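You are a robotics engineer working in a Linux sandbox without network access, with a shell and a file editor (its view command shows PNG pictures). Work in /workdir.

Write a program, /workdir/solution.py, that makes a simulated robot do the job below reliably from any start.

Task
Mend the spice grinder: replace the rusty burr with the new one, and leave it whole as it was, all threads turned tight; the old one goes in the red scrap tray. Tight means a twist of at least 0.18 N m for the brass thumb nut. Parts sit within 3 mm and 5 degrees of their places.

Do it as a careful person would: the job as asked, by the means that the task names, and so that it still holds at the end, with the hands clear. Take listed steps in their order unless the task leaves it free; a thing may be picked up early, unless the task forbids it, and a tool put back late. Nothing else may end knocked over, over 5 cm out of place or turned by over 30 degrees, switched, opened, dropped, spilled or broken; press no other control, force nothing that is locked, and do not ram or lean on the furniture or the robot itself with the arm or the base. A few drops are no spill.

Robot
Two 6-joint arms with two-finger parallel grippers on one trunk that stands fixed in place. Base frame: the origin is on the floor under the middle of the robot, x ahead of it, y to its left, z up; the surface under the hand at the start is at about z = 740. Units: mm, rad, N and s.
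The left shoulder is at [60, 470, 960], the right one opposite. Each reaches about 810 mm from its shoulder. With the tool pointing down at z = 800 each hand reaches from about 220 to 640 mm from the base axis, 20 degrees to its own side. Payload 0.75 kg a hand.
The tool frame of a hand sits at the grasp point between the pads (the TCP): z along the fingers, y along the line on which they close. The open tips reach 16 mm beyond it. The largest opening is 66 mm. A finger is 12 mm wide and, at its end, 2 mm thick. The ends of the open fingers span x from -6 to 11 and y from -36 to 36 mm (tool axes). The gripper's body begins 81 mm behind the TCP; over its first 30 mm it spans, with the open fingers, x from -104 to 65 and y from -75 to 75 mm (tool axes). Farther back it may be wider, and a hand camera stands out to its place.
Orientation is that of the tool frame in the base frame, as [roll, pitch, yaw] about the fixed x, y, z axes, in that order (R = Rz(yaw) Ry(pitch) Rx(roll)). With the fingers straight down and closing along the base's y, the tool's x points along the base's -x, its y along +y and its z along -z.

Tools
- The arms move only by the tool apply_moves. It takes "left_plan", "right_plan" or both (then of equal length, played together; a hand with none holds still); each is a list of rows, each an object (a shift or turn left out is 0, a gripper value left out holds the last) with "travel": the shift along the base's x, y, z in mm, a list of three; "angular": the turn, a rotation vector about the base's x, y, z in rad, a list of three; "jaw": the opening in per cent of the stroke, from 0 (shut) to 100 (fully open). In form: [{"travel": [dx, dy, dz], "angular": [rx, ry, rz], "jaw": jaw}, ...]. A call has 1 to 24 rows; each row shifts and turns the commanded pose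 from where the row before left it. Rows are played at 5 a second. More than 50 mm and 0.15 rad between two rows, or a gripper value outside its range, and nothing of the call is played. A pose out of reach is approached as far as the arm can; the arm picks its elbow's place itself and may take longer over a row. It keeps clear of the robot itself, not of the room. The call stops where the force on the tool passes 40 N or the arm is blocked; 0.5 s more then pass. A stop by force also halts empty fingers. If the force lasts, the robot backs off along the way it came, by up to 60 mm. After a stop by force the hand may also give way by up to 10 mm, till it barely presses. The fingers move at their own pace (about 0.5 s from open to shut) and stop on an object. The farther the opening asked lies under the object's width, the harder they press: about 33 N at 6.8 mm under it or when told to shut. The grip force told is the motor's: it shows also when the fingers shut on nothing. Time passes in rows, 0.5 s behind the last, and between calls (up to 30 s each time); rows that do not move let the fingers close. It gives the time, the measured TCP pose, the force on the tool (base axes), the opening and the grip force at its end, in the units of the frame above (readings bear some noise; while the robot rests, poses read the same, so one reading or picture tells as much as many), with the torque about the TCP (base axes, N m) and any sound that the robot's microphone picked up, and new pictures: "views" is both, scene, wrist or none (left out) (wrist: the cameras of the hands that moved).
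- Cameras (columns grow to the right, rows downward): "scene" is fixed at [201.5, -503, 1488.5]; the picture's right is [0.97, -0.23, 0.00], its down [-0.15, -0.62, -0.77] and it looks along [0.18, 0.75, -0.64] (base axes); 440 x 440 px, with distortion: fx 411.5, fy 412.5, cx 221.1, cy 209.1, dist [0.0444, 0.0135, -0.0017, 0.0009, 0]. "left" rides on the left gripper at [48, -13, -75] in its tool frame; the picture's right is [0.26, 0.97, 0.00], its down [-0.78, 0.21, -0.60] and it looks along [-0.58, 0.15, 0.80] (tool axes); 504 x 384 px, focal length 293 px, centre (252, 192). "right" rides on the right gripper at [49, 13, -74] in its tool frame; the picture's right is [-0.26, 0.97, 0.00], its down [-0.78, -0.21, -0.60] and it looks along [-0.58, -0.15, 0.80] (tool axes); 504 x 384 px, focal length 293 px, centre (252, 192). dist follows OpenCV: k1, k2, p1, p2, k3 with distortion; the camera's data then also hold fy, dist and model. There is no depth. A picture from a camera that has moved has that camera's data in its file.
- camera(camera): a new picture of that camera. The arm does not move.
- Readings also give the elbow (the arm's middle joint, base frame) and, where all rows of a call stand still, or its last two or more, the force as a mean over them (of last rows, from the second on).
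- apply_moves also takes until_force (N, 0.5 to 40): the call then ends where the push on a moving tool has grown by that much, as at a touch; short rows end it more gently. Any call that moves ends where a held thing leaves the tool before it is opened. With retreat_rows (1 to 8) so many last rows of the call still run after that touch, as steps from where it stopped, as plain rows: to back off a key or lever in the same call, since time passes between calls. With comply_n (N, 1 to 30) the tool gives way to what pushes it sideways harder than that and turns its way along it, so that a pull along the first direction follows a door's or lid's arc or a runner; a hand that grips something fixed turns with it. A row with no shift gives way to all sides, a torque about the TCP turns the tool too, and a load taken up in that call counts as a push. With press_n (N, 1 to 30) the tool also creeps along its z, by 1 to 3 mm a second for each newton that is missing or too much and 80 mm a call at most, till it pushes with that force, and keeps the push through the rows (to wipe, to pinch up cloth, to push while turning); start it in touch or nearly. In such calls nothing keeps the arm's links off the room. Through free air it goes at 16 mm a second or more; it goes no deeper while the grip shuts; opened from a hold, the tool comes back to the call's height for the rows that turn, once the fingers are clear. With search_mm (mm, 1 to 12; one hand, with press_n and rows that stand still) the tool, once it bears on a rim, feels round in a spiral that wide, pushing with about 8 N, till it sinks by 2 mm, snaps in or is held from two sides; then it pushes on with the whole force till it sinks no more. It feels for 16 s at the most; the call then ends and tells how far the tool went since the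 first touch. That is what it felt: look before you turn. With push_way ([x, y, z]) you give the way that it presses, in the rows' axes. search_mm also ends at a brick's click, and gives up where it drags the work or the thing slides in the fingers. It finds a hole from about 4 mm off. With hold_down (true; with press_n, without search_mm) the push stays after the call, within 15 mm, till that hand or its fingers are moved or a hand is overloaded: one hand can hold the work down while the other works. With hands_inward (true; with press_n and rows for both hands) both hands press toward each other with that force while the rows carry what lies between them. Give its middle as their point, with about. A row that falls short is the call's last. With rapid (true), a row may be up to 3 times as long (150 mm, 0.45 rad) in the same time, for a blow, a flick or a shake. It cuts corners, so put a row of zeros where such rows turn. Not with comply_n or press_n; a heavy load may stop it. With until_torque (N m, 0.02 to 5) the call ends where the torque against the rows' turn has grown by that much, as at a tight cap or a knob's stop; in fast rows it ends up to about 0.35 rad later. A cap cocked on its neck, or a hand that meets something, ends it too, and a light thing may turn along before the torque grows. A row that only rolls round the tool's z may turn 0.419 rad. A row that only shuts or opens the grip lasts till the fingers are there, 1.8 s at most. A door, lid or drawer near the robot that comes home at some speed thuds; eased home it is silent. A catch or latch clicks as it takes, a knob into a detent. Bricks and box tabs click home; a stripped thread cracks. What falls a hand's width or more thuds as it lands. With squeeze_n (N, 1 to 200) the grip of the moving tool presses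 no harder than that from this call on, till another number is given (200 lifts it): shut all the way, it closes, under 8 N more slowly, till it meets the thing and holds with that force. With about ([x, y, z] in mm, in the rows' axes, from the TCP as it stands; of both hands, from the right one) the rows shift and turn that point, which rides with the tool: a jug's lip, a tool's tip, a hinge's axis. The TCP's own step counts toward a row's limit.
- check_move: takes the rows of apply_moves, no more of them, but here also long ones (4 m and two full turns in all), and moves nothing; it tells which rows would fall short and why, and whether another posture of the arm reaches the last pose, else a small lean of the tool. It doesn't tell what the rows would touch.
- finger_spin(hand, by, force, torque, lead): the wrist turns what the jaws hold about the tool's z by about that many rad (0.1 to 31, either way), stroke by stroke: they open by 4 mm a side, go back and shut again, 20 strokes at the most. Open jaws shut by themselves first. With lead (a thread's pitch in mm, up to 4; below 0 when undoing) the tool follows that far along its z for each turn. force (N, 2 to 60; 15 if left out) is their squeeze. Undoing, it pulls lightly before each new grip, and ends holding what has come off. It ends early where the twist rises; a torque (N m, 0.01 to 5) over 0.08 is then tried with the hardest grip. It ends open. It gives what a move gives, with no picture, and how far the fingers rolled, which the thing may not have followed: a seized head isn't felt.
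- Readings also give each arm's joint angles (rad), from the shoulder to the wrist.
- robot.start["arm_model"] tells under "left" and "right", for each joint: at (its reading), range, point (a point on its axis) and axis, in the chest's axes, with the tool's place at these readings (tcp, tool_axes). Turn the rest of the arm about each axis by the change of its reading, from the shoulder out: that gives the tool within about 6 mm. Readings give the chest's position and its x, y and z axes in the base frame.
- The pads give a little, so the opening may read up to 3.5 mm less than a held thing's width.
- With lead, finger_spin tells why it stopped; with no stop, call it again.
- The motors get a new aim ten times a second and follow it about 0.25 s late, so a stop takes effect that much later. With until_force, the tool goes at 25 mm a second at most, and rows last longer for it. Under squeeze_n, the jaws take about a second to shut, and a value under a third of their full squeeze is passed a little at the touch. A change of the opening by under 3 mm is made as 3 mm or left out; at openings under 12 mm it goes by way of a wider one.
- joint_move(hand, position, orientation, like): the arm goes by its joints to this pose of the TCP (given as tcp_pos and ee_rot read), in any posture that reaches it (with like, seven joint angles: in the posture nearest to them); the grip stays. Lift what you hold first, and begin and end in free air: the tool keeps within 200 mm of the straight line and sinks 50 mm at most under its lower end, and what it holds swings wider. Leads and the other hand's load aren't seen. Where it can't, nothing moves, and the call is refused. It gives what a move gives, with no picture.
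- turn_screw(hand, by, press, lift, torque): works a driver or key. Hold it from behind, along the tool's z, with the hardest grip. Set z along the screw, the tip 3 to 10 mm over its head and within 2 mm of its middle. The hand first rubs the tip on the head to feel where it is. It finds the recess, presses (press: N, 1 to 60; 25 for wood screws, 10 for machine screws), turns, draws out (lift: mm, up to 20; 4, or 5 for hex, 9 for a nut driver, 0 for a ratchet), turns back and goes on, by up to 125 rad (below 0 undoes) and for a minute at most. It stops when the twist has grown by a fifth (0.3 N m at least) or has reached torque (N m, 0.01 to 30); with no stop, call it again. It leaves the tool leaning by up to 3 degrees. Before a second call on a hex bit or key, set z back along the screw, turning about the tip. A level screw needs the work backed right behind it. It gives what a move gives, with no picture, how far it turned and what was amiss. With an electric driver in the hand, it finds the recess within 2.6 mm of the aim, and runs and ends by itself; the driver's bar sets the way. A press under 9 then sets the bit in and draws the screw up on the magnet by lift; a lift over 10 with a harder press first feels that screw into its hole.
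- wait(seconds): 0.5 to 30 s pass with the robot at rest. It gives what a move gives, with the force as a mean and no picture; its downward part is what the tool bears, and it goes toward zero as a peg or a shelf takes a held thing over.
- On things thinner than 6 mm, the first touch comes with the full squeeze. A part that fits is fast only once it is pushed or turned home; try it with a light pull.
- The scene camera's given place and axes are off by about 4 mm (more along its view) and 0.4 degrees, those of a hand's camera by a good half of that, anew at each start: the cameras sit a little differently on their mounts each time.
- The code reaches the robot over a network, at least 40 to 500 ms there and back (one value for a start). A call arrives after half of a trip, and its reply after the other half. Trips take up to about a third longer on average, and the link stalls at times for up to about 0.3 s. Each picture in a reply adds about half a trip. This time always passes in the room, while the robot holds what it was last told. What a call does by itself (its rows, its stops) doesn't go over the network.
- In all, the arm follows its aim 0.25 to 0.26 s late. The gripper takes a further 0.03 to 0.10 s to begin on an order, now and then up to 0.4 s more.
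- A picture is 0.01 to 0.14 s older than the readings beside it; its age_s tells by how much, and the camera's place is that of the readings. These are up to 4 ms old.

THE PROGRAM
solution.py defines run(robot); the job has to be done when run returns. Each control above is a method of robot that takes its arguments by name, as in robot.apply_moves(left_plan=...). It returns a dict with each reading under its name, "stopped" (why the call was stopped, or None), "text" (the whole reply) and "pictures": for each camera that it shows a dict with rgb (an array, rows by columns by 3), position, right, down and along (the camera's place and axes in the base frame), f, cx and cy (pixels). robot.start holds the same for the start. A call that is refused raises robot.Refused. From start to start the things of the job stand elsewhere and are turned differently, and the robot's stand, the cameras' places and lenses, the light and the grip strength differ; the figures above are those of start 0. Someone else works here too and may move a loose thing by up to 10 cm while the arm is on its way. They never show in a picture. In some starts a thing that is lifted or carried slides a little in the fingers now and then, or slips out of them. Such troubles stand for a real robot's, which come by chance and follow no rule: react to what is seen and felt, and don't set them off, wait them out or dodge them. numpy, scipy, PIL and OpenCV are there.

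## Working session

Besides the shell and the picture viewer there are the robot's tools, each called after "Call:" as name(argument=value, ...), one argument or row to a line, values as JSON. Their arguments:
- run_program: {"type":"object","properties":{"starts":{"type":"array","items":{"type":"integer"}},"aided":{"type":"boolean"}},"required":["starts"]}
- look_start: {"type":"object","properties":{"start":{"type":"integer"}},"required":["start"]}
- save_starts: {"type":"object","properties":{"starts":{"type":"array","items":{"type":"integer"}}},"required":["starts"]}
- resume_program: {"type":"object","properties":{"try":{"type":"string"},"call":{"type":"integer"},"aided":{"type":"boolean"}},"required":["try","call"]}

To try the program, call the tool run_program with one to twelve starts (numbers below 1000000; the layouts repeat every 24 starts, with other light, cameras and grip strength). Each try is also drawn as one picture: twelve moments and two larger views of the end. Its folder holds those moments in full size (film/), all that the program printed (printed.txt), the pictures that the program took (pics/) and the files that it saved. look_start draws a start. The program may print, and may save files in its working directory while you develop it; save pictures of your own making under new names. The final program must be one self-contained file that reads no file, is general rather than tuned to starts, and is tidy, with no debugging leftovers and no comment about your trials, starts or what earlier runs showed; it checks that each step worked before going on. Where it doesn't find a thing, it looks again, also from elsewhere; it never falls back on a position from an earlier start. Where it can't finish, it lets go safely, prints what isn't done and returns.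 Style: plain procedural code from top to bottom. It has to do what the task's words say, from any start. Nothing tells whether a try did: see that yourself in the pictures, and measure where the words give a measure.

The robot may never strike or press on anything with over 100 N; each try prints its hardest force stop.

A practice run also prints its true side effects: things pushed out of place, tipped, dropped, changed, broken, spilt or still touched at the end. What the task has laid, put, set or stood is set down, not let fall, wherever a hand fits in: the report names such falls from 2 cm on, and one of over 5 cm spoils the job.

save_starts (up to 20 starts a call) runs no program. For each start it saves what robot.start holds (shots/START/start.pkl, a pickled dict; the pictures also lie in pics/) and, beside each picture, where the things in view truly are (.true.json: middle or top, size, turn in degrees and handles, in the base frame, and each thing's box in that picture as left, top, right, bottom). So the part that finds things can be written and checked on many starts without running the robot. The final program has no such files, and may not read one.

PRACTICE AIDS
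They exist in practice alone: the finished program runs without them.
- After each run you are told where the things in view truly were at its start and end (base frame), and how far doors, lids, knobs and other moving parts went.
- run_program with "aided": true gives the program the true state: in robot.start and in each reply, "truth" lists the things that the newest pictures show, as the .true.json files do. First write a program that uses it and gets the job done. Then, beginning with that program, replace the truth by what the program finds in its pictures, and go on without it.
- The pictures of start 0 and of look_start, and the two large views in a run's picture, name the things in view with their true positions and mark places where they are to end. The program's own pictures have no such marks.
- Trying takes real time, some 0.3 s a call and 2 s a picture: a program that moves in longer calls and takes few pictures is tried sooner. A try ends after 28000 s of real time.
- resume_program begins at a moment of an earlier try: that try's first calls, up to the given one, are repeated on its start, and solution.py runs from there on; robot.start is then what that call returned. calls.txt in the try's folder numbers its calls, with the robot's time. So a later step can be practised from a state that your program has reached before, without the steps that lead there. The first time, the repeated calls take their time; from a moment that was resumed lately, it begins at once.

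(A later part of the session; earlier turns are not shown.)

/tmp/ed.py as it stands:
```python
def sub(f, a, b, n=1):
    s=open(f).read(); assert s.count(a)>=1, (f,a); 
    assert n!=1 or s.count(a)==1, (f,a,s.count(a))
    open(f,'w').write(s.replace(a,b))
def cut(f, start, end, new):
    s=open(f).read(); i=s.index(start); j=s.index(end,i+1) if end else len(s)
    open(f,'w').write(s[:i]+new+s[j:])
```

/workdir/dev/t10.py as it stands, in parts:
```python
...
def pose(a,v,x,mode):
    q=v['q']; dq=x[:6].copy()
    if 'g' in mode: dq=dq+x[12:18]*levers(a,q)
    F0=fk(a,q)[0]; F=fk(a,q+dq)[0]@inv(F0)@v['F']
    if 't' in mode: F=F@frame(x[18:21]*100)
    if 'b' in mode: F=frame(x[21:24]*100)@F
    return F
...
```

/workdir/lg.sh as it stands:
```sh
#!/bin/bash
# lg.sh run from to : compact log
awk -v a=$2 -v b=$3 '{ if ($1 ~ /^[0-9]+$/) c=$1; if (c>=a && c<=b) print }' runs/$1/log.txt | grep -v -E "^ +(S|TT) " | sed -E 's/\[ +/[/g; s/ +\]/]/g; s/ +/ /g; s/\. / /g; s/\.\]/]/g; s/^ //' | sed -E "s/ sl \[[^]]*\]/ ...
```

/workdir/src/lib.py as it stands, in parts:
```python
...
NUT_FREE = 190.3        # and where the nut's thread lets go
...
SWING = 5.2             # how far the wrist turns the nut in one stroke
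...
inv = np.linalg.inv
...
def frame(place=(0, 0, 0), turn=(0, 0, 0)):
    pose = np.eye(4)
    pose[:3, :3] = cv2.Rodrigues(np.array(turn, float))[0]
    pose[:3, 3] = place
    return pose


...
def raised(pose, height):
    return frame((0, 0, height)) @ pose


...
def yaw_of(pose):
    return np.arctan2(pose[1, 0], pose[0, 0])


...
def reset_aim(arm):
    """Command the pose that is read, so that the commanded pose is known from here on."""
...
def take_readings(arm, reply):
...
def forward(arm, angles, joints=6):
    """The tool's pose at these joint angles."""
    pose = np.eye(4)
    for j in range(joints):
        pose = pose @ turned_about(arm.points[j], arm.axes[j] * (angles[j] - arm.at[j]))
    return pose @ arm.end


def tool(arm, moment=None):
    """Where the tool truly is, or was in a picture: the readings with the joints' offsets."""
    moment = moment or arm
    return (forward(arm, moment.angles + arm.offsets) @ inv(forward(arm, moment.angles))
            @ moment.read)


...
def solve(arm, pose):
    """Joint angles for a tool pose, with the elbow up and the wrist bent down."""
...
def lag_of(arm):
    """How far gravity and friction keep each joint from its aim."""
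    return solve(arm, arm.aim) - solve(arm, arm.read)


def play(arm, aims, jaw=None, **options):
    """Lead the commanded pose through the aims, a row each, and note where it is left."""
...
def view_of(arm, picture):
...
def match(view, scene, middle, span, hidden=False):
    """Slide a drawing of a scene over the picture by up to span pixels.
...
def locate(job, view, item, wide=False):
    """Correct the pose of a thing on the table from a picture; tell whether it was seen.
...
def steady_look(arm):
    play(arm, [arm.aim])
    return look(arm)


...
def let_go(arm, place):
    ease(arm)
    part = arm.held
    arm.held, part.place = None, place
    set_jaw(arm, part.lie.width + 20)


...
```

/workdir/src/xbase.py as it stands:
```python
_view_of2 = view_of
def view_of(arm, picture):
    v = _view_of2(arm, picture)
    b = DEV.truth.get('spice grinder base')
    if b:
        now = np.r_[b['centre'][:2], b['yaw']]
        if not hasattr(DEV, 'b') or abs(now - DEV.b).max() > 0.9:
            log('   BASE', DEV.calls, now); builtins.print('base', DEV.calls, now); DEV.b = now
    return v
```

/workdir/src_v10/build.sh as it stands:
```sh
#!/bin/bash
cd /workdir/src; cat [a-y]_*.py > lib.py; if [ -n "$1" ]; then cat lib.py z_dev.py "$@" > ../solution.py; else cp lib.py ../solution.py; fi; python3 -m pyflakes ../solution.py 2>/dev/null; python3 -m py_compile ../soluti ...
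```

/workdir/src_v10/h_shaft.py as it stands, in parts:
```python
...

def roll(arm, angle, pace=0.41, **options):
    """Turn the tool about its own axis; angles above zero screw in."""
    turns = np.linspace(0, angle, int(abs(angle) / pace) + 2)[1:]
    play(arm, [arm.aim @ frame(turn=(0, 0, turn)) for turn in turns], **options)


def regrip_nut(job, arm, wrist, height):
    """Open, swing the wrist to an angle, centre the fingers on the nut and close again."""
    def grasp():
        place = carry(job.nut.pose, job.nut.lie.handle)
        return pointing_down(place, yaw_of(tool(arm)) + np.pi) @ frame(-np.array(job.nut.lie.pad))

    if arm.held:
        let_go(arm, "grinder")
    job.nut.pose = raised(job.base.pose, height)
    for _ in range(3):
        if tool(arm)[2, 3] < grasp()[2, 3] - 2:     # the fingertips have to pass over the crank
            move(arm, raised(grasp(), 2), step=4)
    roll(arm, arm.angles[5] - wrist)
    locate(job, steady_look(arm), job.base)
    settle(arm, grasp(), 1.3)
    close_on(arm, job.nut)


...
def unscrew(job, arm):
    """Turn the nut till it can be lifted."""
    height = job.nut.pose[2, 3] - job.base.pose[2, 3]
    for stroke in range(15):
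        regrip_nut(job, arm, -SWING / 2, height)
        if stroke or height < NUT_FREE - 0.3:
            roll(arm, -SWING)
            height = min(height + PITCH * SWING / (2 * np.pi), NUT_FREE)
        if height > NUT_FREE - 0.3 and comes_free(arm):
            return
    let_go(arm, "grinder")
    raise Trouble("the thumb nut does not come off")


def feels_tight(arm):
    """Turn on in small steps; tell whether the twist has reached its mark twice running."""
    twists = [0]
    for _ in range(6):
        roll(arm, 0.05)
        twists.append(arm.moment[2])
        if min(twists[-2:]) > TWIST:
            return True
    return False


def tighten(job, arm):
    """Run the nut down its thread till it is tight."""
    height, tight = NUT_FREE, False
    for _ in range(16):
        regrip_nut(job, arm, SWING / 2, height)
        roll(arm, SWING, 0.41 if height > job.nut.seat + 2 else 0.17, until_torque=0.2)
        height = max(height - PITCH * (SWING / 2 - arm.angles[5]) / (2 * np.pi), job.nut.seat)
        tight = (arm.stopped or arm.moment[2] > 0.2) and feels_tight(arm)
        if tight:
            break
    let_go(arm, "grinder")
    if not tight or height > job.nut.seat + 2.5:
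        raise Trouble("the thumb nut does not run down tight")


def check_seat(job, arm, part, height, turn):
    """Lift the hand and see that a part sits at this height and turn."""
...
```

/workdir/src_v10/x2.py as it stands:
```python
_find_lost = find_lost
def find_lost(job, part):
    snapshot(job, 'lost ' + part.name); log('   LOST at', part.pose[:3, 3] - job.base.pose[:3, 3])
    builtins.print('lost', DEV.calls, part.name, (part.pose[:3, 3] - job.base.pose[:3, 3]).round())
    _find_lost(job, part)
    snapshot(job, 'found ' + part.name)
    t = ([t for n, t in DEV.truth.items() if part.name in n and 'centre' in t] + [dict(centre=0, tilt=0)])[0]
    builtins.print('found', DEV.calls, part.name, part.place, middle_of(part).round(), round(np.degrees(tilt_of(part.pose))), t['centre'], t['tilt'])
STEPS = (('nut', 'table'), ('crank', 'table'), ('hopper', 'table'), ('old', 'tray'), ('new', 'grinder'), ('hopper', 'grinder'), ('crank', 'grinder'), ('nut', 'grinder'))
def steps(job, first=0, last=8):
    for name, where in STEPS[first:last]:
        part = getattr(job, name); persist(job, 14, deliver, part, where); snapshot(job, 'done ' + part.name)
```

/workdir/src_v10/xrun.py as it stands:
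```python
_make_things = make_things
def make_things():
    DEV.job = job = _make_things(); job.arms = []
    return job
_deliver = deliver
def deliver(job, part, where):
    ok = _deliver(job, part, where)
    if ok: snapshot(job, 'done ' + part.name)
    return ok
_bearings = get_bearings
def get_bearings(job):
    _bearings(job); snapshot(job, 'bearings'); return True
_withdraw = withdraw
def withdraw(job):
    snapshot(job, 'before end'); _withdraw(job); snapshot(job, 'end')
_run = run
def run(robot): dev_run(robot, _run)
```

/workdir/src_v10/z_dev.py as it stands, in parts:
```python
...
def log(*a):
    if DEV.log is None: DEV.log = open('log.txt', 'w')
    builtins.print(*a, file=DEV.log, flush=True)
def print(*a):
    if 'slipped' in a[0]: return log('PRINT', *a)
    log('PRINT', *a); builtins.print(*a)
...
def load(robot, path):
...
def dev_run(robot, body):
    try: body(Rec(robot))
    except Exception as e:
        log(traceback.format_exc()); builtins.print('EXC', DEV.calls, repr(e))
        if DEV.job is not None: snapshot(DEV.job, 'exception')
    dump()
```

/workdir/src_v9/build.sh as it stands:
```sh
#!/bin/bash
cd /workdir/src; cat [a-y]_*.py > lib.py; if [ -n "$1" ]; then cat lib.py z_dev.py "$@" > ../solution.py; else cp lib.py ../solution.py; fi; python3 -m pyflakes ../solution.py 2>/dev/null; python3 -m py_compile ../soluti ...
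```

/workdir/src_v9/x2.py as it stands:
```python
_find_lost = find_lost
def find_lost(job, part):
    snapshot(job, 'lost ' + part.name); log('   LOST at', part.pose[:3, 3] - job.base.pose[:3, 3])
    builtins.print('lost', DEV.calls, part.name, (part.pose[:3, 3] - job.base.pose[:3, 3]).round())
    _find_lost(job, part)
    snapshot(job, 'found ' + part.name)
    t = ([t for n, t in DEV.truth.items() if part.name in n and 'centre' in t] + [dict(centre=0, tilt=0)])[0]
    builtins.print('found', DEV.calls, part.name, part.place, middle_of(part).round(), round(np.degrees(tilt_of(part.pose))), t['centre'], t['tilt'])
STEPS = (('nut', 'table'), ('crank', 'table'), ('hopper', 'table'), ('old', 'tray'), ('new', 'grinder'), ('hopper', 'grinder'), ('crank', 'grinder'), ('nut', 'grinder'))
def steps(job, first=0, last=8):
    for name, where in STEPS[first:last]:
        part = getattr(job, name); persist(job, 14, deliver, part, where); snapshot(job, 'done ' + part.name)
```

```bash
cd /workdir; ./lg.sh 061_start156 344 410 170 | grep -v -E "^(T |TEXT)" | sed -E 's/ w [0-9.]+//'
```

```text
344 705.1 l reset_aim/body [443.4 144.6 946.7] q5 0.20 F [-0.1 -0.1 0.1] M [-1 -5 -3] 
345 706.2 l regrip_nut/tighten [444.9 143.9 946.4] q5 0.20 F [1.3 -1.5 0] M [2 3 2] 
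346 707.3 l regrip_nut/tighten [444.7 144 946.6] q5 0.20 F [0.4 -1.1 -0.6] M [-4 1 3] 
347 708.5 l regrip_nut/tighten [446.1 145.2 952.3] q5 0.20 F [0.6 -1.5 -0.5] M [-2 2 6] 
348 710.4 l roll/roll [446 145.2 953.8] q5 2.58 F [0 0.2 -2] M [0 -3 -5] 
349 711.3 l steady_look/regrip_nut [446.1 145.2 954.3] q5 2.59 F [-0.9 -0.5 -1] M [0 -2 -4] 
BASE 350 [448 149 -90]
fit 350 ['grinder'] share 0.52 moved [-0 -0.1 0.4] [0 0.3 0.7]
351 713.4 l nudge/settle [447.1 145 953.7] q5 2.60 F [0 -0.1 0.4] M [-1 -1 -2] 
352 714.9 l nudge/settle [447.5 144.7 951.8] q5 2.60 F [1.9 -1.5 1.4] M [5 4 -4] 
353 716.2 l nudge/settle [445.9 145 951.5] q5 2.60 F [-1.1 0.4 -1] M [-2 -1 0] 
354 717.6 l nudge/settle [444.6 144.2 950.2] q5 2.60 F [-3 2.1 -0.9] M [2 -2 1] 
355 718.9 l nudge/settle [445.5 143.4 949.9] q5 2.60 F [-2.7 1.8 -0.4] M [0 -4 0] 
356 720.2 l set_jaw/close_on [445.8 143.4 950] q5 2.60 F [-2.4 1 -0.3] M [-1 1 -7] 
357 721.5 l roll/roll [445.8 143.7 949.9] q5 1.74 F [-1.9 3.4 -0.2] M [1 -8 7] rel [0.3 -0.2 190.2] [-0.1 0.3 -49.1]
358 722.8 l roll/roll [445.3 144.1 949.7] q5 0.88 F [-2.1 3.1 0.4] M [0 -6 6] rel [-0.1 -0.7 190] [-0.2 0.6 -98.6]
359 724.4 l roll/roll [445.5 144.6 949.6] q5 0.01 F [-1.9 2.4 -0.3] M [16 -10 5] rel [-0.5 -0.4 189.9] [0.1 0.7 -148.3]
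360 725.7 l roll/roll [445.9 144.2 949.4] q5 -0.86 F [-1.7 4.1 -0.6] M [18 -12 6] rel [-0.1 -0.1 189.7] [0.4 0.5 162]
361 727.0 l roll/roll [446.2 144 949.3] q5 -1.73 F [-0.4 1.9 0.1] M [9 -11 4] rel [0.1 0.1 189.6] [0.3 0.3 112.4]
362 728.3 l roll/roll [446.5 143.9 949.2] q5 -2.59 F [-0.8 1.1 1.9] M [15 -1 4] rel [0.2 0.4 189.5] [0.2 0 62.8]
363 729.6 l set_jaw/let_go [445.8 142.7 949] q5 -2.60 F [-0.5 0.4 -0.2] M [3 2 -1] 
364 732.9 l roll/roll [445.8 142.7 949] q5 2.58 F [-1.6 0.5 0.3] M [-2 -3 -8] 
365 733.8 l steady_look/regrip_nut [445.6 142.8 949.1] q5 2.59 F [-2.4 1.9 0.6] M [-1 0 -3] 
fit 366 ['grinder'] share 0.41 moved [0.4 0.2 -0.3] [0.2 0.3 0.4]
367 736.0 l nudge/settle [445.6 142.6 946.9] q5 2.59 F [2.4 -1.9 0.5] M [1 3 5] 
368 737.3 l nudge/settle [443.9 143.8 944.6] q5 2.59 F [3.7 -2.3 0.5] M [1 2 3] 
369 738.6 l nudge/settle [443.2 144.7 945.4] q5 2.59 F [2.6 -1.6 -0.8] M [1 2 6] 
370 740.0 l nudge/settle [443.1 144.7 947] q5 2.59 F [0.6 -0.8 -1.3] M [-6 -7 -5] 
371 741.3 l nudge/settle [443.3 144.7 947.3] q5 2.59 F [0.2 0 -1.1] M [-3 -1 0] 
372 743.0 l set_jaw/close_on [445.4 145.3 947.5] q5 2.59 F [1.6 -1.1 -2] M [1 -18 3] 
373 744.3 l roll/roll [445.9 145.2 947.5] q5 1.74 F [4.4 -2.8 -4.1] M [8 9 7] rel [-0.3 -0.4 189.5] [0.5 0.2 -49]
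374 745.6 l roll/roll [446.3 144.2 947.5] q5 0.87 F [3.4 -5.1 -5.4] M [15 -2 7] rel [0.1 -0.2 189.4] [1.1 -0.1 -98.5]
375 746.9 l roll/roll [445.9 143.2 947.5] q5 0.01 F [4.7 -4.8 -3.7] M [-1 1 6] rel [0.4 -0.3 189.4] [1.2 -0.7 -148.2]
376 748.3 l roll/roll [445.1 142.9 947.4] q5 -0.86 F [4.3 -3.5 -0.7] M [-6 12 10] rel [0.5 -0.5 189.3] [0.8 -1 162.1]
377 749.6 l roll/roll [444.4 143.2 947.3] q5 -1.72 F [1.5 -2.3 -3] M [-1 2 6] rel [0.5 -0.7 189.2] [0.1 -1 112.5]
378 750.9 l roll/roll [444.3 143.8 947.1] q5 -2.59 F [0.7 -2.7 -3] M [0 -7 3] rel [0.5 -0.8 189.1] [-0.4 -0.4 62.7]
379 752.3 l set_jaw/let_go [444.2 145.3 947.8] q5 -2.60 F [0.2 0 -0.1] M [-7 0 3] 
380 755.6 l roll/roll [445.3 144.5 948.4] q5 2.58 F [1.1 -1 0.3] M [0 -1 -3] 
381 756.6 l steady_look/regrip_nut [445.4 144.5 948.5] q5 2.58 F [1.6 -1.3 -0.2] M [-1 -6 -1] 
fit 382 ['grinder'] share 0.41 moved [0.3 -0.5 -1.1] [0.1 0.2 -0.3]
383 758.6 l nudge/settle [444.5 144.4 946.6] q5 2.58 F [2.9 -2.2 0.6] M [3 3 -2] 
384 759.9 l set_jaw/close_on [444.8 145.4 946.6] q5 2.58 F [2 -2.2 0] M [5 -11 -1] 
385 761.2 l roll/roll [446.6 145.7 946.6] q5 1.74 F [6.1 -4.9 -0.2] M [20 25 8] rel [-1.3 1.2 188.7] [0.3 -0.2 -48.3]
386 762.6 l roll/roll [447.1 144.5 946.7] q5 0.87 F [8.7 -7 0.2] M [23 4 9] rel [0 1.7 188.8] [0.6 -0.7 -98]
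387 763.9 l roll/roll [445.5 142.5 946.8] q5 0.01 F [8.1 -8.8 0] M [12 -3 5] rel [1.9 0.1 188.9] [0.5 -1 -147.8]
388 765.3 l roll/roll [444 140.9 946.6] q5 -0.86 F [6.2 -6.5 -0.6] M [-14 13 4] rel [3.6 -1.3 188.6] [0.2 -1.3 162.2]
389 766.7 l roll/roll [442.6 141.8 946.4] q5 -1.73 F [4.4 -5.7 -0.3] M [9 20 6] rel [2.6 -2.7 188.4] [-0.3 -0.9 112.6]
390 768.0 l roll/roll [442.3 143.6 946.3] q5 -2.59 F [1.9 -2.6 0.5] M [9 3 8] rel [0.8 -3 188.4] [-0.3 -0.3 63]
391 769.3 l set_jaw/let_go [442.8 144.7 946.1] q5 -2.60 F [1.7 -1.6 -0.8] M [0 3 2] 
392 772.6 l roll/roll [442.7 145.5 946.6] q5 2.58 F [0.5 -1.3 -1.1] M [-5 0 -1] 
393 773.5 l steady_look/regrip_nut [442.8 145.8 946.7] q5 2.59 F [1.3 0.1 -0.3] M [-4 -5 -2] 
BASE 394 [447 148 -91]
fit 394 ['grinder'] share 0.42 moved [-1.2 -1.6 -0.1] [0.2 0.5 -0.9]
395 775.6 l nudge/settle [443.6 145.6 948.5] q5 2.60 F [-0.9 1.7 -0.5] M [0 -3 -1] 
396 777.0 l nudge/settle [443.8 143.9 949.9] q5 2.60 F [-1.1 1.6 -0.2] M [1 1 1] 
397 778.3 l nudge/settle [444.5 142.4 949.5] q5 2.60 F [0.8 0.7 0.3] M [0 2 0] 
398 779.6 l nudge/settle [442.7 142.7 948.2] q5 2.60 F [-1.6 0.9 0.5] M [-2 -5 4] 
399 781.0 l set_jaw/close_on [444.3 143.4 948] q5 2.60 F [1.8 1 3.8] M [5 2 1] 
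400 782.3 l roll/roll [444.5 143.4 947.9] q5 1.74 F [2.7 -0.7 3.1] M [10 17 3] rel [-0.7 0.4 187.7] [0.6 0.5 -49.2]
401 783.6 l roll/roll [444.6 143.2 947.7] q5 0.87 F [2.6 -0.9 2.3] M [21 7 7] rel [-0.5 0.6 187.5] [1.4 0.2 -99]
402 784.9 l roll/roll [444.5 143 947.6] q5 0.01 F [2 -0.7 1.1] M [-9 8 3] rel [-0.3 0.6 187.4] [1.6 -0.5 -148.6]
403 786.2 l roll/roll [444.3 143 947.6] q5 -0.86 F [3 -2 -0.2] M [-9 10 4] rel [-0.2 0.4 187.3] [1.2 -1.2 161.8]
404 787.5 l roll/roll [444.3 143.1 947.5] q5 -1.72 F [2.1 -1.6 0.9] M [3 4 3] rel [-0.2 0.4 187.3] [0.4 -1.4 112.3]
405 788.8 l roll/roll [444.3 143.3 947.4] q5 -2.59 F [1.9 -2 1.6] M [4 -1 3] rel [-0.4 0.2 187.2] [-0.2 -0.8 62.5]
406 790.3 l set_jaw/let_go [442.8 142.6 946.4] q5 -2.60 F [1.9 -1.6 0.8] M [6 2 1] 
407 793.7 l roll/roll [442.3 141.8 946.1] q5 2.58 F [0.9 0.9 0.5] M [-3 -2 -4] 
408 794.5 l steady_look/regrip_nut [442.2 141.8 946.1] q5 2.58 F [0.1 0.3 0.3] M [-2 -2 -2] 
fit 409 ['grinder'] share 0.43 moved [1.4 -1 0.6] [0.1 0.1 -0.5]
410 796.6 l nudge/settle [442.4 142.3 945.9] q5 2.59 F [2.1 -2.2 1] M [-5 -3 -1] 
```

```bash
cd /workdir/src; cp -r ../src ../src_v11; python3 - <<'E'
exec(open('/tmp/ed.py').read())
cut('h_shaft.py', 'def roll(', 'def regrip_nut', '''def rolled(pose, angle, pace):
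    """Poses that turn the tool about its own axis; angles above zero screw in."""
    turns = np.linspace(0, angle, int(abs(angle) / pace) + 2)[1:]
    return [pose @ frame(turn=(0, 0, turn)) for turn in turns]


def turn_nut(arm, angle, pace=0.41, **options):
    """Turn the held nut bit by bit, giving way to the load of a grip that is off its axis."""
    for _ in range(5):
        eased = frame(0.4 * (arm.force - (0, 0, 1))) @ arm.aim
        play(arm, [eased] + rolled(eased, angle / 5, pace), **options)
        if arm.stopped or arm.moment[2] > 0.2:
            break


''')
sub('h_shaft.py', '    roll(arm, arm.angles[5] - wrist)\n', '    play(arm, rolled(arm.aim, arm.angles[5] - wrist, 0.41))\n')
sub('h_shaft.py', '            roll(arm, -SWING)\n', '            turn_nut(arm, -SWING)\n')
sub('h_shaft.py', '        roll(arm, 0.05)\n', '        play(arm, rolled(arm.aim, 0.05, 0.05))\n')
sub('h_shaft.py', '        roll(arm, SWING, 0.41', '        turn_nut(arm, SWING, 0.41')
E
grep -n "roll(" *.py | grep -v -E "^(lib|x)"
cat > xtight.py <<'E'
RELIEF = True
OFF = [3, -3, 3, -3, 3, -3, 0, 0, 0, 0, 0, 0, 0, 0, 0, 0]
if not RELIEF:
    def turn_nut(arm, angle, pace=0.41, **options):
        for _ in range(5):
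            play(arm, rolled(arm.aim, angle / 5, pace), **options)
            if arm.stopped or arm.moment[2] > 0.2: break
_regrip = regrip_nut
def regrip_nut(job, arm, wrist, height):
    job.nut.lie.pad = (OFF.pop(0), 0, 7.5)
    _regrip(job, arm, wrist, height)
def run(robot):
    def body(robot):
        import glob
        job = load(robot, sorted(glob.glob('/workdir/runs/059_start156/state_3*.pkl'))[-1])
        arm = job.main
        take_readings(arm, robot.start); arm.aim = forward(arm, solve(arm, arm.read) + lag_of(arm) * 0 + np.array([0, -0.015, 0.01, 0, 0.005, 0])); reset_aim(arm)
        job.nut.place = 'grinder'; job.nut.lie = job.nut.lies[0]; job.nut.pose = raised(job.base.pose, NUT_FREE)
        tighten(job, arm)
        check_seat(job, arm, job.nut, job.nut.seat, 0)
    dev_run(robot, body)
E
cat > ../side.py <<'E'
import re, sys, numpy as np
for run in sys.argv[1:]:
    strokes, cur = [], []
    for l in open(f'runs/{run}/log.txt'):
        m = re.match(r' *(\d+) +[\d.]+ [lr] (\S+) .* F \[([^\]]*)\] M \[([^\]]*)\]', l)
        if not m: continue
        if m[2].startswith('turn_nut'): cur.append(np.array(m[3].split(), float))
        elif cur: strokes.append(np.array(cur)); cur = []
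    print(run, 'side', [round(np.hypot(s[:, 0], s[:, 1]).max()) for s in strokes], 'z', [round(s[:, 2].min()) for s in strokes])
E
./build.sh xbase.py x2.py xrun.py xtight.py
```

```text
(no output)
```

Call:
resume_program(
  try="058_start156",
  call=401,
  aided=true,
)

```text
start 156: the program ran to its end; ended at 869 s after 110 calls; force stops 0; side effects: none; picture: runs/062_start156/film.png
truly, at the start (base frame, mm): spice grinder base middle [448.0, 149.0, 838.0], turned -90.0 degrees; new burr middle [401.0, 10.0, 758.0], turned -31.0 degrees; copper hopper middle [448.0, 149.0, 876.0], turned -90.0 degrees; grinder crank middle [448.0, 105.0, 933.0], turned -90.0 degrees; brass thumb nut middle [448.0, 149.0, 934.0], turned -90.0 degrees; rusty burr middle [448.0, 149.0, 858.0], turned -90.0 degrees; scrap top [470.0, -120.0, 744.0], turned -90.0 degrees; red scrap tray middle [470.0, -120.0, 755.0], turned -90.0 degrees
truly, at the end (base frame, mm): spice grinder base middle [446.0, 147.0, 838.0], turned -91.0 degrees; new burr middle [446.0, 147.0, 858.0], turned -1.0 degrees; copper hopper middle [446.0, 147.0, 876.0], turned -91.0 degrees; grinder crank middle [445.0, 104.0, 933.0], turned -93.0 degrees; brass thumb nut middle [446.0, 147.0, 934.0], turned -18.0 degrees; rusty burr middle [471.0, -121.0, 762.0], turned -120.0 degrees; leaflet middle [747.0, 200.0, 873.0], turned -104.0 degrees; red scrap tray middle [470.0, -120.0, 755.0], turned -90.0 degrees
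base 350 [448. 149. -90.]
base 390 [447. 148. -91.]
base 452 [446. 147. -91.]
```

```bash
cd /workdir; python3 side.py 062_start156; ./lg.sh 062_start156 366 392 170 | grep -v -E "^(T |TEXT)" | sed -E 's/ w [0-9.]+//'; echo ...;  ./lg.sh 062_start156 428 460 170 | grep -v -E "^(T |TEXT)" | sed -E 's/ w [0-9.]+//'; cd src; sed -i 's/^RELIEF = True/RELIEF = False/' xtight.py; ./build.sh xbase.py x2.py xrun.py xtight.py
```

```text
062_start156 side [7, 8, 10, 5, 10, 7, 3, 5] z [-4, -5, -1, -4, -1, -4, -1, -1]
366 735.1 l set_jaw/close_on [446.7 141.5 950.3] q5 2.59 F [-2.5 2.5 -0.2] M [-5 3 0] 
367 736.6 l turn_nut/tighten [444.1 141.6 950.2] q5 1.57 F [-5 3.6 5.9] M [-17 -18 3] rel [-0.2 0.3 189.4] [0.2 0.5 -58.8]
368 738.1 l turn_nut/tighten [443.1 144.2 949.9] q5 0.52 F [-3.1 4.6 2] M [-2 -4 3] rel [-0.1 0.1 189.1] [0.6 0.5 -118.5]
369 739.8 l turn_nut/tighten [444.6 146.4 949.9] q5 -0.52 F [1.2 1.8 3.6] M [6 1 6] rel [-0.2 -0.1 189.1] [1 -0.2 -178.1]
370 741.3 l turn_nut/tighten [447 146.2 949.9] q5 -1.55 F [6.7 -3.7 -1.6] M [16 16 8] rel [-0.4 -0.3 189.1] [0.8 -0.8 122.7]
371 742.8 l turn_nut/tighten [448.1 143.8 949.5] q5 -2.60 F [3.4 -1.5 -5] M [-4 -14 8] rel [-0.6 -0.2 188.7] [0.5 -0.8 62.9]
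372 744.6 l set_jaw/let_go [448.2 144.3 949.5] q5 -2.60 F [-0.6 0.8 -0.8] M [-2 -3 -3] 
373 747.9 l regrip_nut/regrip_nut [445.8 143.5 951] q5 2.58 F [1.1 -0.7 0.7] M [3 3 -2] 
374 748.8 l steady_look/regrip_nut [445.9 143 950.7] q5 2.58 F [1.7 -1.4 0.9] M [5 8 -5] 
fit 375 ['grinder'] share 0.44 moved [0.9 -0.4 -0.9] [0.1 0.2 0.2]
376 750.6 l settle/regrip_nut [442.1 148.2 942.7] q5 2.59 F [2.7 -2 0.1] M [1 4 -2] 
377 751.9 l nudge/settle [442.3 148.4 945.3] q5 2.59 F [1.5 -1.2 0] M [-2 3 2] 
378 753.3 l nudge/settle [443.9 149.2 948.3] q5 2.58 F [2.1 -2.4 0.4] M [2 -5 1] 
379 754.6 l nudge/settle [443.3 148.5 948.5] q5 2.58 F [1.2 -1.1 0] M [2 4 -1] 
380 755.9 l set_jaw/close_on [443.9 149.4 948.7] q5 2.58 F [1.4 -0.4 0] M [4 -6 3] 
381 757.4 l turn_nut/tighten [448.1 149.5 949.2] q5 1.55 F [6.5 -5.6 -0.2] M [9 1 13] rel [-2 -0.3 189.1] [1.1 -0.4 -58.6]
382 758.9 l turn_nut/tighten [449 144.3 949.9] q5 0.52 F [5.8 -6.8 0] M [5 0 8] rel [-1 -0.7 189.7] [1.6 -1 -118.4]
383 760.4 l turn_nut/tighten [446.3 136.6 948.1] q5 -0.53 F [2.5 -5.8 -0.7] M [-6 -7 6] rel [3.4 -0.4 188] [1 -1.7 -179.1]
384 762.1 l turn_nut/tighten [440.9 137.7 948] q5 -1.56 F [-8.8 4.1 2.8] M [-12 -9 15] rel [3 -1.9 187.8] [-0.7 -0.7 121.4]
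385 763.6 l turn_nut/tighten [440 144.5 948.2] q5 -2.60 F [-6 2.4 4.2] M [21 8 10] rel [0.2 -1.6 188] [-1.3 0.3 62.4]
386 764.7 l ease/let_go [439.7 144.5 948.1] q5 -2.61 F [-7.5 3.9 -1.8] M [13 -6 8] rel [0.2 -1.9 187.9] [-1.3 0.3 62.1]
387 766.0 l set_jaw/let_go [443.3 142.1 952.6] q5 -2.61 F [-1.7 1.4 -1.1] M [-5 1 5] 
388 769.3 l regrip_nut/regrip_nut [445.1 141.6 954.4] q5 2.58 F [0.4 0.4 0.1] M [1 1 -6] 
389 770.3 l steady_look/regrip_nut [445.1 141.6 954.5] q5 2.58 F [0 -0.4 -1.2] M [3 -2 -2] 
BASE 390 [447 148 -91]
fit 390 ['grinder'] share 0.48 moved [0 -1.3 0.3] [0.3 0.2 -1]
391 772.2 l settle/regrip_nut [446.7 142.7 953.4] q5 2.60 F [0.7 -1 -0.4] M [-1 -1 -2] 
392 773.3 l settle/regrip_nut [446.1 141 949.1] q5 2.60 F [1 0.4 0.8] M [4 3 3] 
...
428 828.9 l regrip_nut/regrip_nut [443.4 143.5 944.7] q5 2.57 F [0.1 0 0.5] M [3 2 -4] 
429 829.8 l steady_look/regrip_nut [443.4 143.4 944.7] q5 2.58 F [-0.8 0.4 -0.6] M [-1 -7 -3] 
fit 430 ['grinder'] share 0.54 moved [0.3 -0.2 0.3] [0.3 0.4 -0.6]
431 832.4 l set_jaw/close_on [444.2 143.8 944.6] q5 2.59 F [0.3 0.1 3.8] M [16 -15 -2] 
432 834.7 l turn_nut/tighten [445.1 143.6 944.5] q5 1.56 F [2.2 0 -0.7] M [1 5 9] rel [-1 0.5 185.2] [-0.1 0.2 -58.7]
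433 837.0 l turn_nut/tighten [445 142.7 944.4] q5 0.52 F [2.1 -1.6 0.4] M [-6 5 8] rel [-0.5 0.3 185.2] [0.1 0.2 -118.3]
434 839.3 l turn_nut/tighten [444.4 143.1 944.2] q5 -0.52 F [-2.2 0.5 0.2] M [16 -21 11] rel [-1.4 -0 184.9] [0.1 0.5 -178.2]
435 841.6 l turn_nut/tighten [444.6 143 944] q5 -1.56 F [-1.7 0.8 0.8] M [0 -20 8] rel [-1.1 0.8 184.7] [0.4 0.2 122.4]
436 844.0 l turn_nut/tighten [444.5 142.8 943.9] q5 -2.60 F [0.5 -0.7 0.8] M [1 -10 3] rel [-0.4 0.9 184.6] [0.4 0 62.7]
437 845.3 l set_jaw/let_go [443.9 143.2 943.9] q5 -2.60 F [-0.4 0.3 0.2] M [1 -7 0] 
438 848.6 l regrip_nut/regrip_nut [443.3 142 943.7] q5 2.58 F [1.2 -0.9 0.3] M [6 3 -2] 
439 849.5 l steady_look/regrip_nut [443.8 141.5 943.6] q5 2.59 F [1.6 -0.7 -0.2] M [0 2 -2] 
fit 440 ['grinder'] share 0.40 moved [0.6 -0.7 0.3] [0.1 0.2 -0.2]
441 851.5 l nudge/settle [443 142.6 940.7] q5 2.59 F [2.8 -2.4 0.3] M [-3 2 -1] 
442 852.9 l nudge/settle [443 143.9 942.3] q5 2.59 F [2.8 -3 0.8] M [0 1 -1] 
443 854.2 l set_jaw/close_on [443.7 144.8 942] q5 2.59 F [3.6 -3.1 -0.7] M [4 -22 0] 
444 856.6 l turn_nut/tighten [445.1 144.2 942] q5 1.56 F [3.8 -3.5 -1.3] M [13 12 10] rel [-0.9 0.5 184.5] [0.3 -0 -58.6]
445 858.9 l turn_nut/tighten [445.7 142.3 941.8] q5 0.52 F [2.1 -3.6 -0.6] M [11 3 10] rel [-0 0.8 184.3] [0.4 -0.2 -118.3]
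STOP 446 stopped in row 5 (left hand): the torque grew by the amount asked; the commanded pose is now the measured one
446 860.7 l turn_nut/tighten [445.2 141.6 941.9] q5 0.10 F [-0.4 1.3 0.4] M [0 0 -28] rel [0.2 0.4 184.4] [0.1 0 -142.7]
447 861.8 l feels_tight/tighten [445.2 141.6 941.9] q5 0.08 F [-0.8 -1.2 -0.2] M [0 -5 37] rel [0.2 0.4 184.4] [0.2 0 -143.5]
448 862.9 l feels_tight/tighten [445.4 141.4 941.9] q5 0.03 F [0.1 -1.6 1.4] M [0 5 33] rel [0.3 0.6 184.4] [0.2 -0 -146.4]
449 864.2 l set_jaw/let_go [445.7 141.9 941.8] q5 0.02 F [-0.2 -1 0.3] M [1 1 6] 
450 865.8 l check_seat/body [443.8 142 980.3] q5 0.01 F [-0.1 0.2 -0.5] M [-4 -4 -1] 
451 866.7 l steady_look/check_seat [443.8 141.9 980.8] q5 0.01 F [0.3 -0.1 -1.3] M [-1 -4 -2] 
BASE 452 [446 147 -91]
fit 452 ['grinder'] share 0.57 moved [-0.1 -0 0.5] [0 0.1 -0.7]
fit 452 ['thumb nut'] share 0.80 moved [0.3 0 1.7] [-0.2 -0 -5.2]
fit 452 ['thumb nut'] share 0.86 moved [0.9 0.4 -7.5] [-0.1 0 -1]
fit 452 ['thumb nut'] share 0.84 moved [0.7 0.3 -3] [-0.2 -0 -0.4]
453 868.6 l check_seat/body [444.3 141.6 981.4] q5 0.01 F [0 -0.2 0.1] M [-3 -5 -2] 
```

Call:
resume_program(
  try="058_start156",
  call=401,
  aided=true,
)

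```text
start 156: the program ran to its end; ended at 891 s after 134 calls; force stops 0; side effects: none; picture: runs/063_start156/film.png
truly, at the start (base frame, mm): spice grinder base middle [448.0, 149.0, 838.0], turned -90.0 degrees; new burr middle [401.0, 10.0, 758.0], turned -31.0 degrees; copper hopper middle [448.0, 149.0, 876.0], turned -90.0 degrees; grinder crank middle [448.0, 105.0, 933.0], turned -90.0 degrees; brass thumb nut middle [448.0, 149.0, 934.0], turned -90.0 degrees; rusty burr middle [448.0, 149.0, 858.0], turned -90.0 degrees; scrap top [470.0, -120.0, 744.0], turned -90.0 degrees; red scrap tray middle [470.0, -120.0, 755.0], turned -90.0 degrees
truly, at the end (base frame, mm): spice grinder base middle [445.0, 146.0, 838.0], turned -93.0 degrees; new burr middle [445.0, 147.0, 858.0], turned -3.0 degrees; copper hopper middle [444.0, 147.0, 876.0], turned -93.0 degrees; grinder crank middle [442.0, 103.0, 933.0], turned -94.0 degrees; brass thumb nut middle [445.0, 146.0, 934.0], turned -28.0 degrees; rusty burr middle [471.0, -121.0, 762.0], turned -120.0 degrees; leaflet middle [747.0, 200.0, 873.0], turned -104.0 degrees; red scrap tray middle [470.0, -120.0, 755.0], turned -90.0 degrees
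base 350 [448. 149. -90.]
base 390 [446. 147. -91.]
base 417 [446. 147. -92.]
base 447 [445. 146. -92.]
base 476 [445. 146. -93.]
```

```bash
cd /workdir; python3 side.py 063_start156; cd src; python3 - <<'E'
exec(open('/tmp/ed.py').read())
sub('xtight.py', 'for _ in range(5):', 'for _ in range(1):')
sub('xtight.py', 'angle / 5', 'angle / 1')
E
./build.sh xbase.py x2.py xrun.py xtight.py
```

```text
063_start156 side [11, 7, 11, 6, 11, 5, 9, 1, 2] z [-1, 1, 0, -1, -2, 0, -5, 0, 0]
```

Call:
resume_program(
  try="058_start156",
  call=401,
  aided=true,
)

```text
start 156: the program ran to its end; ended at 850 s after 89 calls; force stops 0; side effects: none; picture: runs/064_start156/film.png
truly, at the start (base frame, mm): spice grinder base middle [448.0, 149.0, 838.0], turned -90.0 degrees; new burr middle [401.0, 10.0, 758.0], turned -31.0 degrees; copper hopper middle [448.0, 149.0, 876.0], turned -90.0 degrees; grinder crank middle [448.0, 105.0, 933.0], turned -90.0 degrees; brass thumb nut middle [448.0, 149.0, 934.0], turned -90.0 degrees; rusty burr middle [448.0, 149.0, 858.0], turned -90.0 degrees; scrap top [470.0, -120.0, 744.0], turned -90.0 degrees; red scrap tray middle [470.0, -120.0, 755.0], turned -90.0 degrees
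truly, at the end (base frame, mm): spice grinder base middle [448.0, 149.0, 838.0], turned -90.0 degrees; new burr middle [448.0, 149.0, 858.0], turned 0.0 degrees; copper hopper middle [447.0, 149.0, 876.0], turned -90.0 degrees; grinder crank middle [448.0, 106.0, 933.0], turned -91.0 degrees; brass thumb nut middle [448.0, 149.0, 934.0], turned -20.0 degrees; rusty burr middle [471.0, -121.0, 762.0], turned -120.0 degrees; leaflet middle [747.0, 200.0, 873.0], turned -104.0 degrees; red scrap tray middle [470.0, -120.0, 755.0], turned -90.0 degrees
base 350 [448. 149. -90.]
```

```bash
cd /workdir; python3 side.py 064_start156; cat > /tmp/drag.py <<'E'
import sys, json, pickle, glob
exec(open('/workdir/src/lib.py').read())
from PIL import Image
np.set_printoptions(precision=1, suppress=True, linewidth=200)
job = pickle.load(open('/workdir/runs/059_start156/state_343.pkl', 'rb'))
job.base.lie.folds = 4
arm = job.main
for n in (405, 423, 428, 437, 443, 447, 450, 459, 469, 477, 488, 498, 508, 518, 531):
    d = json.load(open(f'/workdir/runs/058_start156/pics/{n}_left.json'))
    d['rgb'] = np.array(Image.open(f'/workdir/runs/058_start156/pics/{n}_left.png'))
    cam = np.eye(4); cam[:3, :3] = Rotation.from_matrix(np.column_stack([d['right'], d['down'], d['along']])).as_matrix(); cam[:3, 3] = d['position']
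    arm.read = cam @ inv(arm.camera); arm.angles = solve(arm, arm.read); arm.width = 26 if n in (423, 428) else 46
    v = view_of(arm, d)
    out = []
    for k in range(3):
        ok = locate(job, v, job.base)
        out.append(np.r_[job.base.pose[:2, 3], np.degrees(yaw_of(job.base.pose))])
    print(n, ok, out[0], out[-1], 'tool-base', tool(arm)[:3, 3] - job.base.pose[:3, 3], 'tilt', np.degrees(np.arccos(-tool(arm)[2, 2])).round(1))
E
python3 /tmp/drag.py
```

```text
064_start156 side [2, 1, 4, 7, 1, 7, 6, 2] z [2, 0, 0, 0, 0, 0, 0, 3]
405 True [444.2 144.7 -90.5] [444.1 144.8 -90.4] tool-base [  1.   -4.  233.3] tilt 0.8
423 True [445.2 144.5 -90.7] [445.2 144.4 -90.7] tool-base [ -2.1   2.9 247.6] tilt 0.4
428 True [445.5 144.7 -89.9] [445.5 144.8 -89.8] tool-base [ -0.4  -0.9 227.4] tilt 0.3
437 True [445.  144.3 -90.6] [444.9 144.2 -90.7] tool-base [  0.   -1.2 247. ] tilt 0.4
443 True [445.2 144.5 -90.7] [445.2 144.5 -90.7] tool-base [ -2.5   1.3 256.6] tilt 1.0
447 True [445.5 144.8 -90.5] [445.4 144.8 -90.5] tool-base [ -0.9  -0.8 211.3] tilt 0.2
450 True [445.1 144.5 -90.4] [445.  144.6 -90.3] tool-base [ -1.1   0.4 208.4] tilt 0.5
459 True [445.1 144.6 -90.4] [445.2 144.6 -90.4] tool-base [  1.4  -0.8 209.9] tilt 0.2
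469 True [442.  141.5 -93.7] [442.1 141.4 -93.8] tool-base [  5.8   5.9 212.8] tilt 0.4
477 True [436.5 138.3 -93.8] [436.6 138.2 -93.8] tool-base [  1.5   0.6 206.5] tilt 0.3
488 True [436.4 137.7 -94.2] [436.5 137.8 -94.9] tool-base [ -1.3  -1.  206.9] tilt 0.2
498 True [436.4 138.4 -93.7] [436.5 138.4 -93.7] tool-base [  1.2   0.9 204.6] tilt 0.6
508 True [433.4 136.8 -97.3] [433.4 136.8 -97.3] tool-base [ -1.8   1.5 204.6] tilt 0.1
518 True [434.3 136.9 -98.1] [434.3 137.  -98.4] tool-base [  2.   -0.3 204.9] tilt 0.1
531 True [ 431.6  135.3 -101.8] [ 431.7  135.3 -101.9] tool-base [  1.9  -0.3 241.6] tilt 0.4
```

```bash
cd /workdir/src; cat > xtight.py <<'E'
MODE = 'plain'
OFF = [(2, 2.5), (-2, 2.5), (2, -2.5), (-2, -2.5), (3, 3), (-3, 3), (3, -3), (-3, -3)]
def turn_nut(arm, angle, pace=0.41, **options):
    aim = arm.aim
    if MODE == 'press': aim = frame((0, 0, -5)) @ aim
    if MODE == 'both': aim = frame((0.5, 0.5, 0.7) * (arm.force - (0, 0, 8))) @ aim
    play(arm, [aim] * (MODE != 'plain') + rolled(aim, angle, pace), **options)
def run(robot):
    def body(robot):
        job = load(robot, '/workdir/runs/059_start156/state_343.pkl')
        arm = job.main
        take_readings(arm, robot.start); arm.aim = forward(arm, solve(arm, arm.read) + np.array([0, -0.015, 0.01, 0, 0.005, 0])); reset_aim(arm)
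        job.nut.place = 'grinder'; job.nut.lie = job.nut.lies[0]; job.nut.pose = raised(job.base.pose, NUT_FREE)
        height = NUT_FREE
        for way, offs in ((1, OFF[:6]), (-1, OFF[2:]), (1, OFF[4:] + OFF[:2])):
            for off in offs:
                job.nut.lie.pad = (*off, 7.5)
                regrip_nut(job, arm, way * SWING / 2, height)
                turn_nut(arm, way * SWING)
                height -= way * 0.83
        let_go(arm, 'grinder'); steady_look(arm)
    dev_run(robot, body)
E
./build.sh xbase.py x2.py xrun.py xtight.py
```

```text
(no output)
```

Call:
resume_program(
  try="058_start156",
  call=401,
  aided=true,
)

```text
start 156: the program ran to its end; ended at 989 s after 182 calls; force stops 0; side effects: none; picture: runs/065_start156/film.png
truly, at the start (base frame, mm): spice grinder base middle [448.0, 149.0, 838.0], turned -90.0 degrees; new burr middle [401.0, 10.0, 758.0], turned -31.0 degrees; copper hopper middle [448.0, 149.0, 876.0], turned -90.0 degrees; grinder crank middle [448.0, 105.0, 933.0], turned -90.0 degrees; brass thumb nut middle [448.0, 149.0, 934.0], turned -90.0 degrees; rusty burr middle [448.0, 149.0, 858.0], turned -90.0 degrees; scrap top [470.0, -120.0, 744.0], turned -90.0 degrees; red scrap tray middle [470.0, -120.0, 755.0], turned -90.0 degrees
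truly, at the end (base frame, mm): spice grinder base middle [433.0, 138.0, 838.0], turned -102.0 degrees; new burr middle [433.0, 138.0, 858.0], turned -12.0 degrees; copper hopper middle [433.0, 139.0, 876.0], turned -102.0 degrees; grinder crank middle [424.0, 94.0, 931.0], turned -102.0 degrees; brass thumb nut middle [433.0, 138.0, 936.0], turned 139.0 degrees; rusty burr middle [471.0, -121.0, 762.0], turned -120.0 degrees; red scrap tray middle [470.0, -120.0, 755.0], turned -90.0 degrees; leaflet middle [747.0, 200.0, 873.0], turned -104.0 degrees
base 348 [448. 149. -90.]
base 376 [438. 141. -99.]
base 392 [437. 141. -99.]
base 423 [437. 140. -99.]
base 502 [436. 140. -99.]
base 514 [ 433.  138. -102.]
```

```bash
cd /workdir/src; sed -i "s/^MODE = .*/MODE = 'both'/" xtight.py; ./build.sh xbase.py x2.py xrun.py xtight.py
```

```text
(no output)
```

Call:
resume_program(
  try="058_start156",
  call=401,
  aided=true,
)

```text
start 156: the program ran to its end; ended at 989 s after 178 calls; force stops 0; side effects: none; picture: runs/066_start156/film.png
truly, at the start (base frame, mm): spice grinder base middle [448.0, 149.0, 838.0], turned -90.0 degrees; new burr middle [401.0, 10.0, 758.0], turned -31.0 degrees; copper hopper middle [448.0, 149.0, 876.0], turned -90.0 degrees; grinder crank middle [448.0, 105.0, 933.0], turned -90.0 degrees; brass thumb nut middle [448.0, 149.0, 934.0], turned -90.0 degrees; rusty burr middle [448.0, 149.0, 858.0], turned -90.0 degrees; scrap top [470.0, -120.0, 744.0], turned -90.0 degrees; red scrap tray middle [470.0, -120.0, 755.0], turned -90.0 degrees
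truly, at the end (base frame, mm): spice grinder base middle [448.0, 149.0, 838.0], turned -90.0 degrees; new burr middle [448.0, 149.0, 858.0], turned 0.0 degrees; copper hopper middle [448.0, 150.0, 876.0], turned -90.0 degrees; grinder crank middle [448.0, 105.0, 931.0], turned -90.0 degrees; brass thumb nut middle [448.0, 149.0, 936.0], turned 33.0 degrees; rusty burr middle [471.0, -121.0, 762.0], turned -120.0 degrees; leaflet middle [747.0, 200.0, 873.0], turned -104.0 degrees; red scrap tray middle [470.0, -120.0, 755.0], turned -90.0 degrees
base 348 [448. 149. -90.]
```

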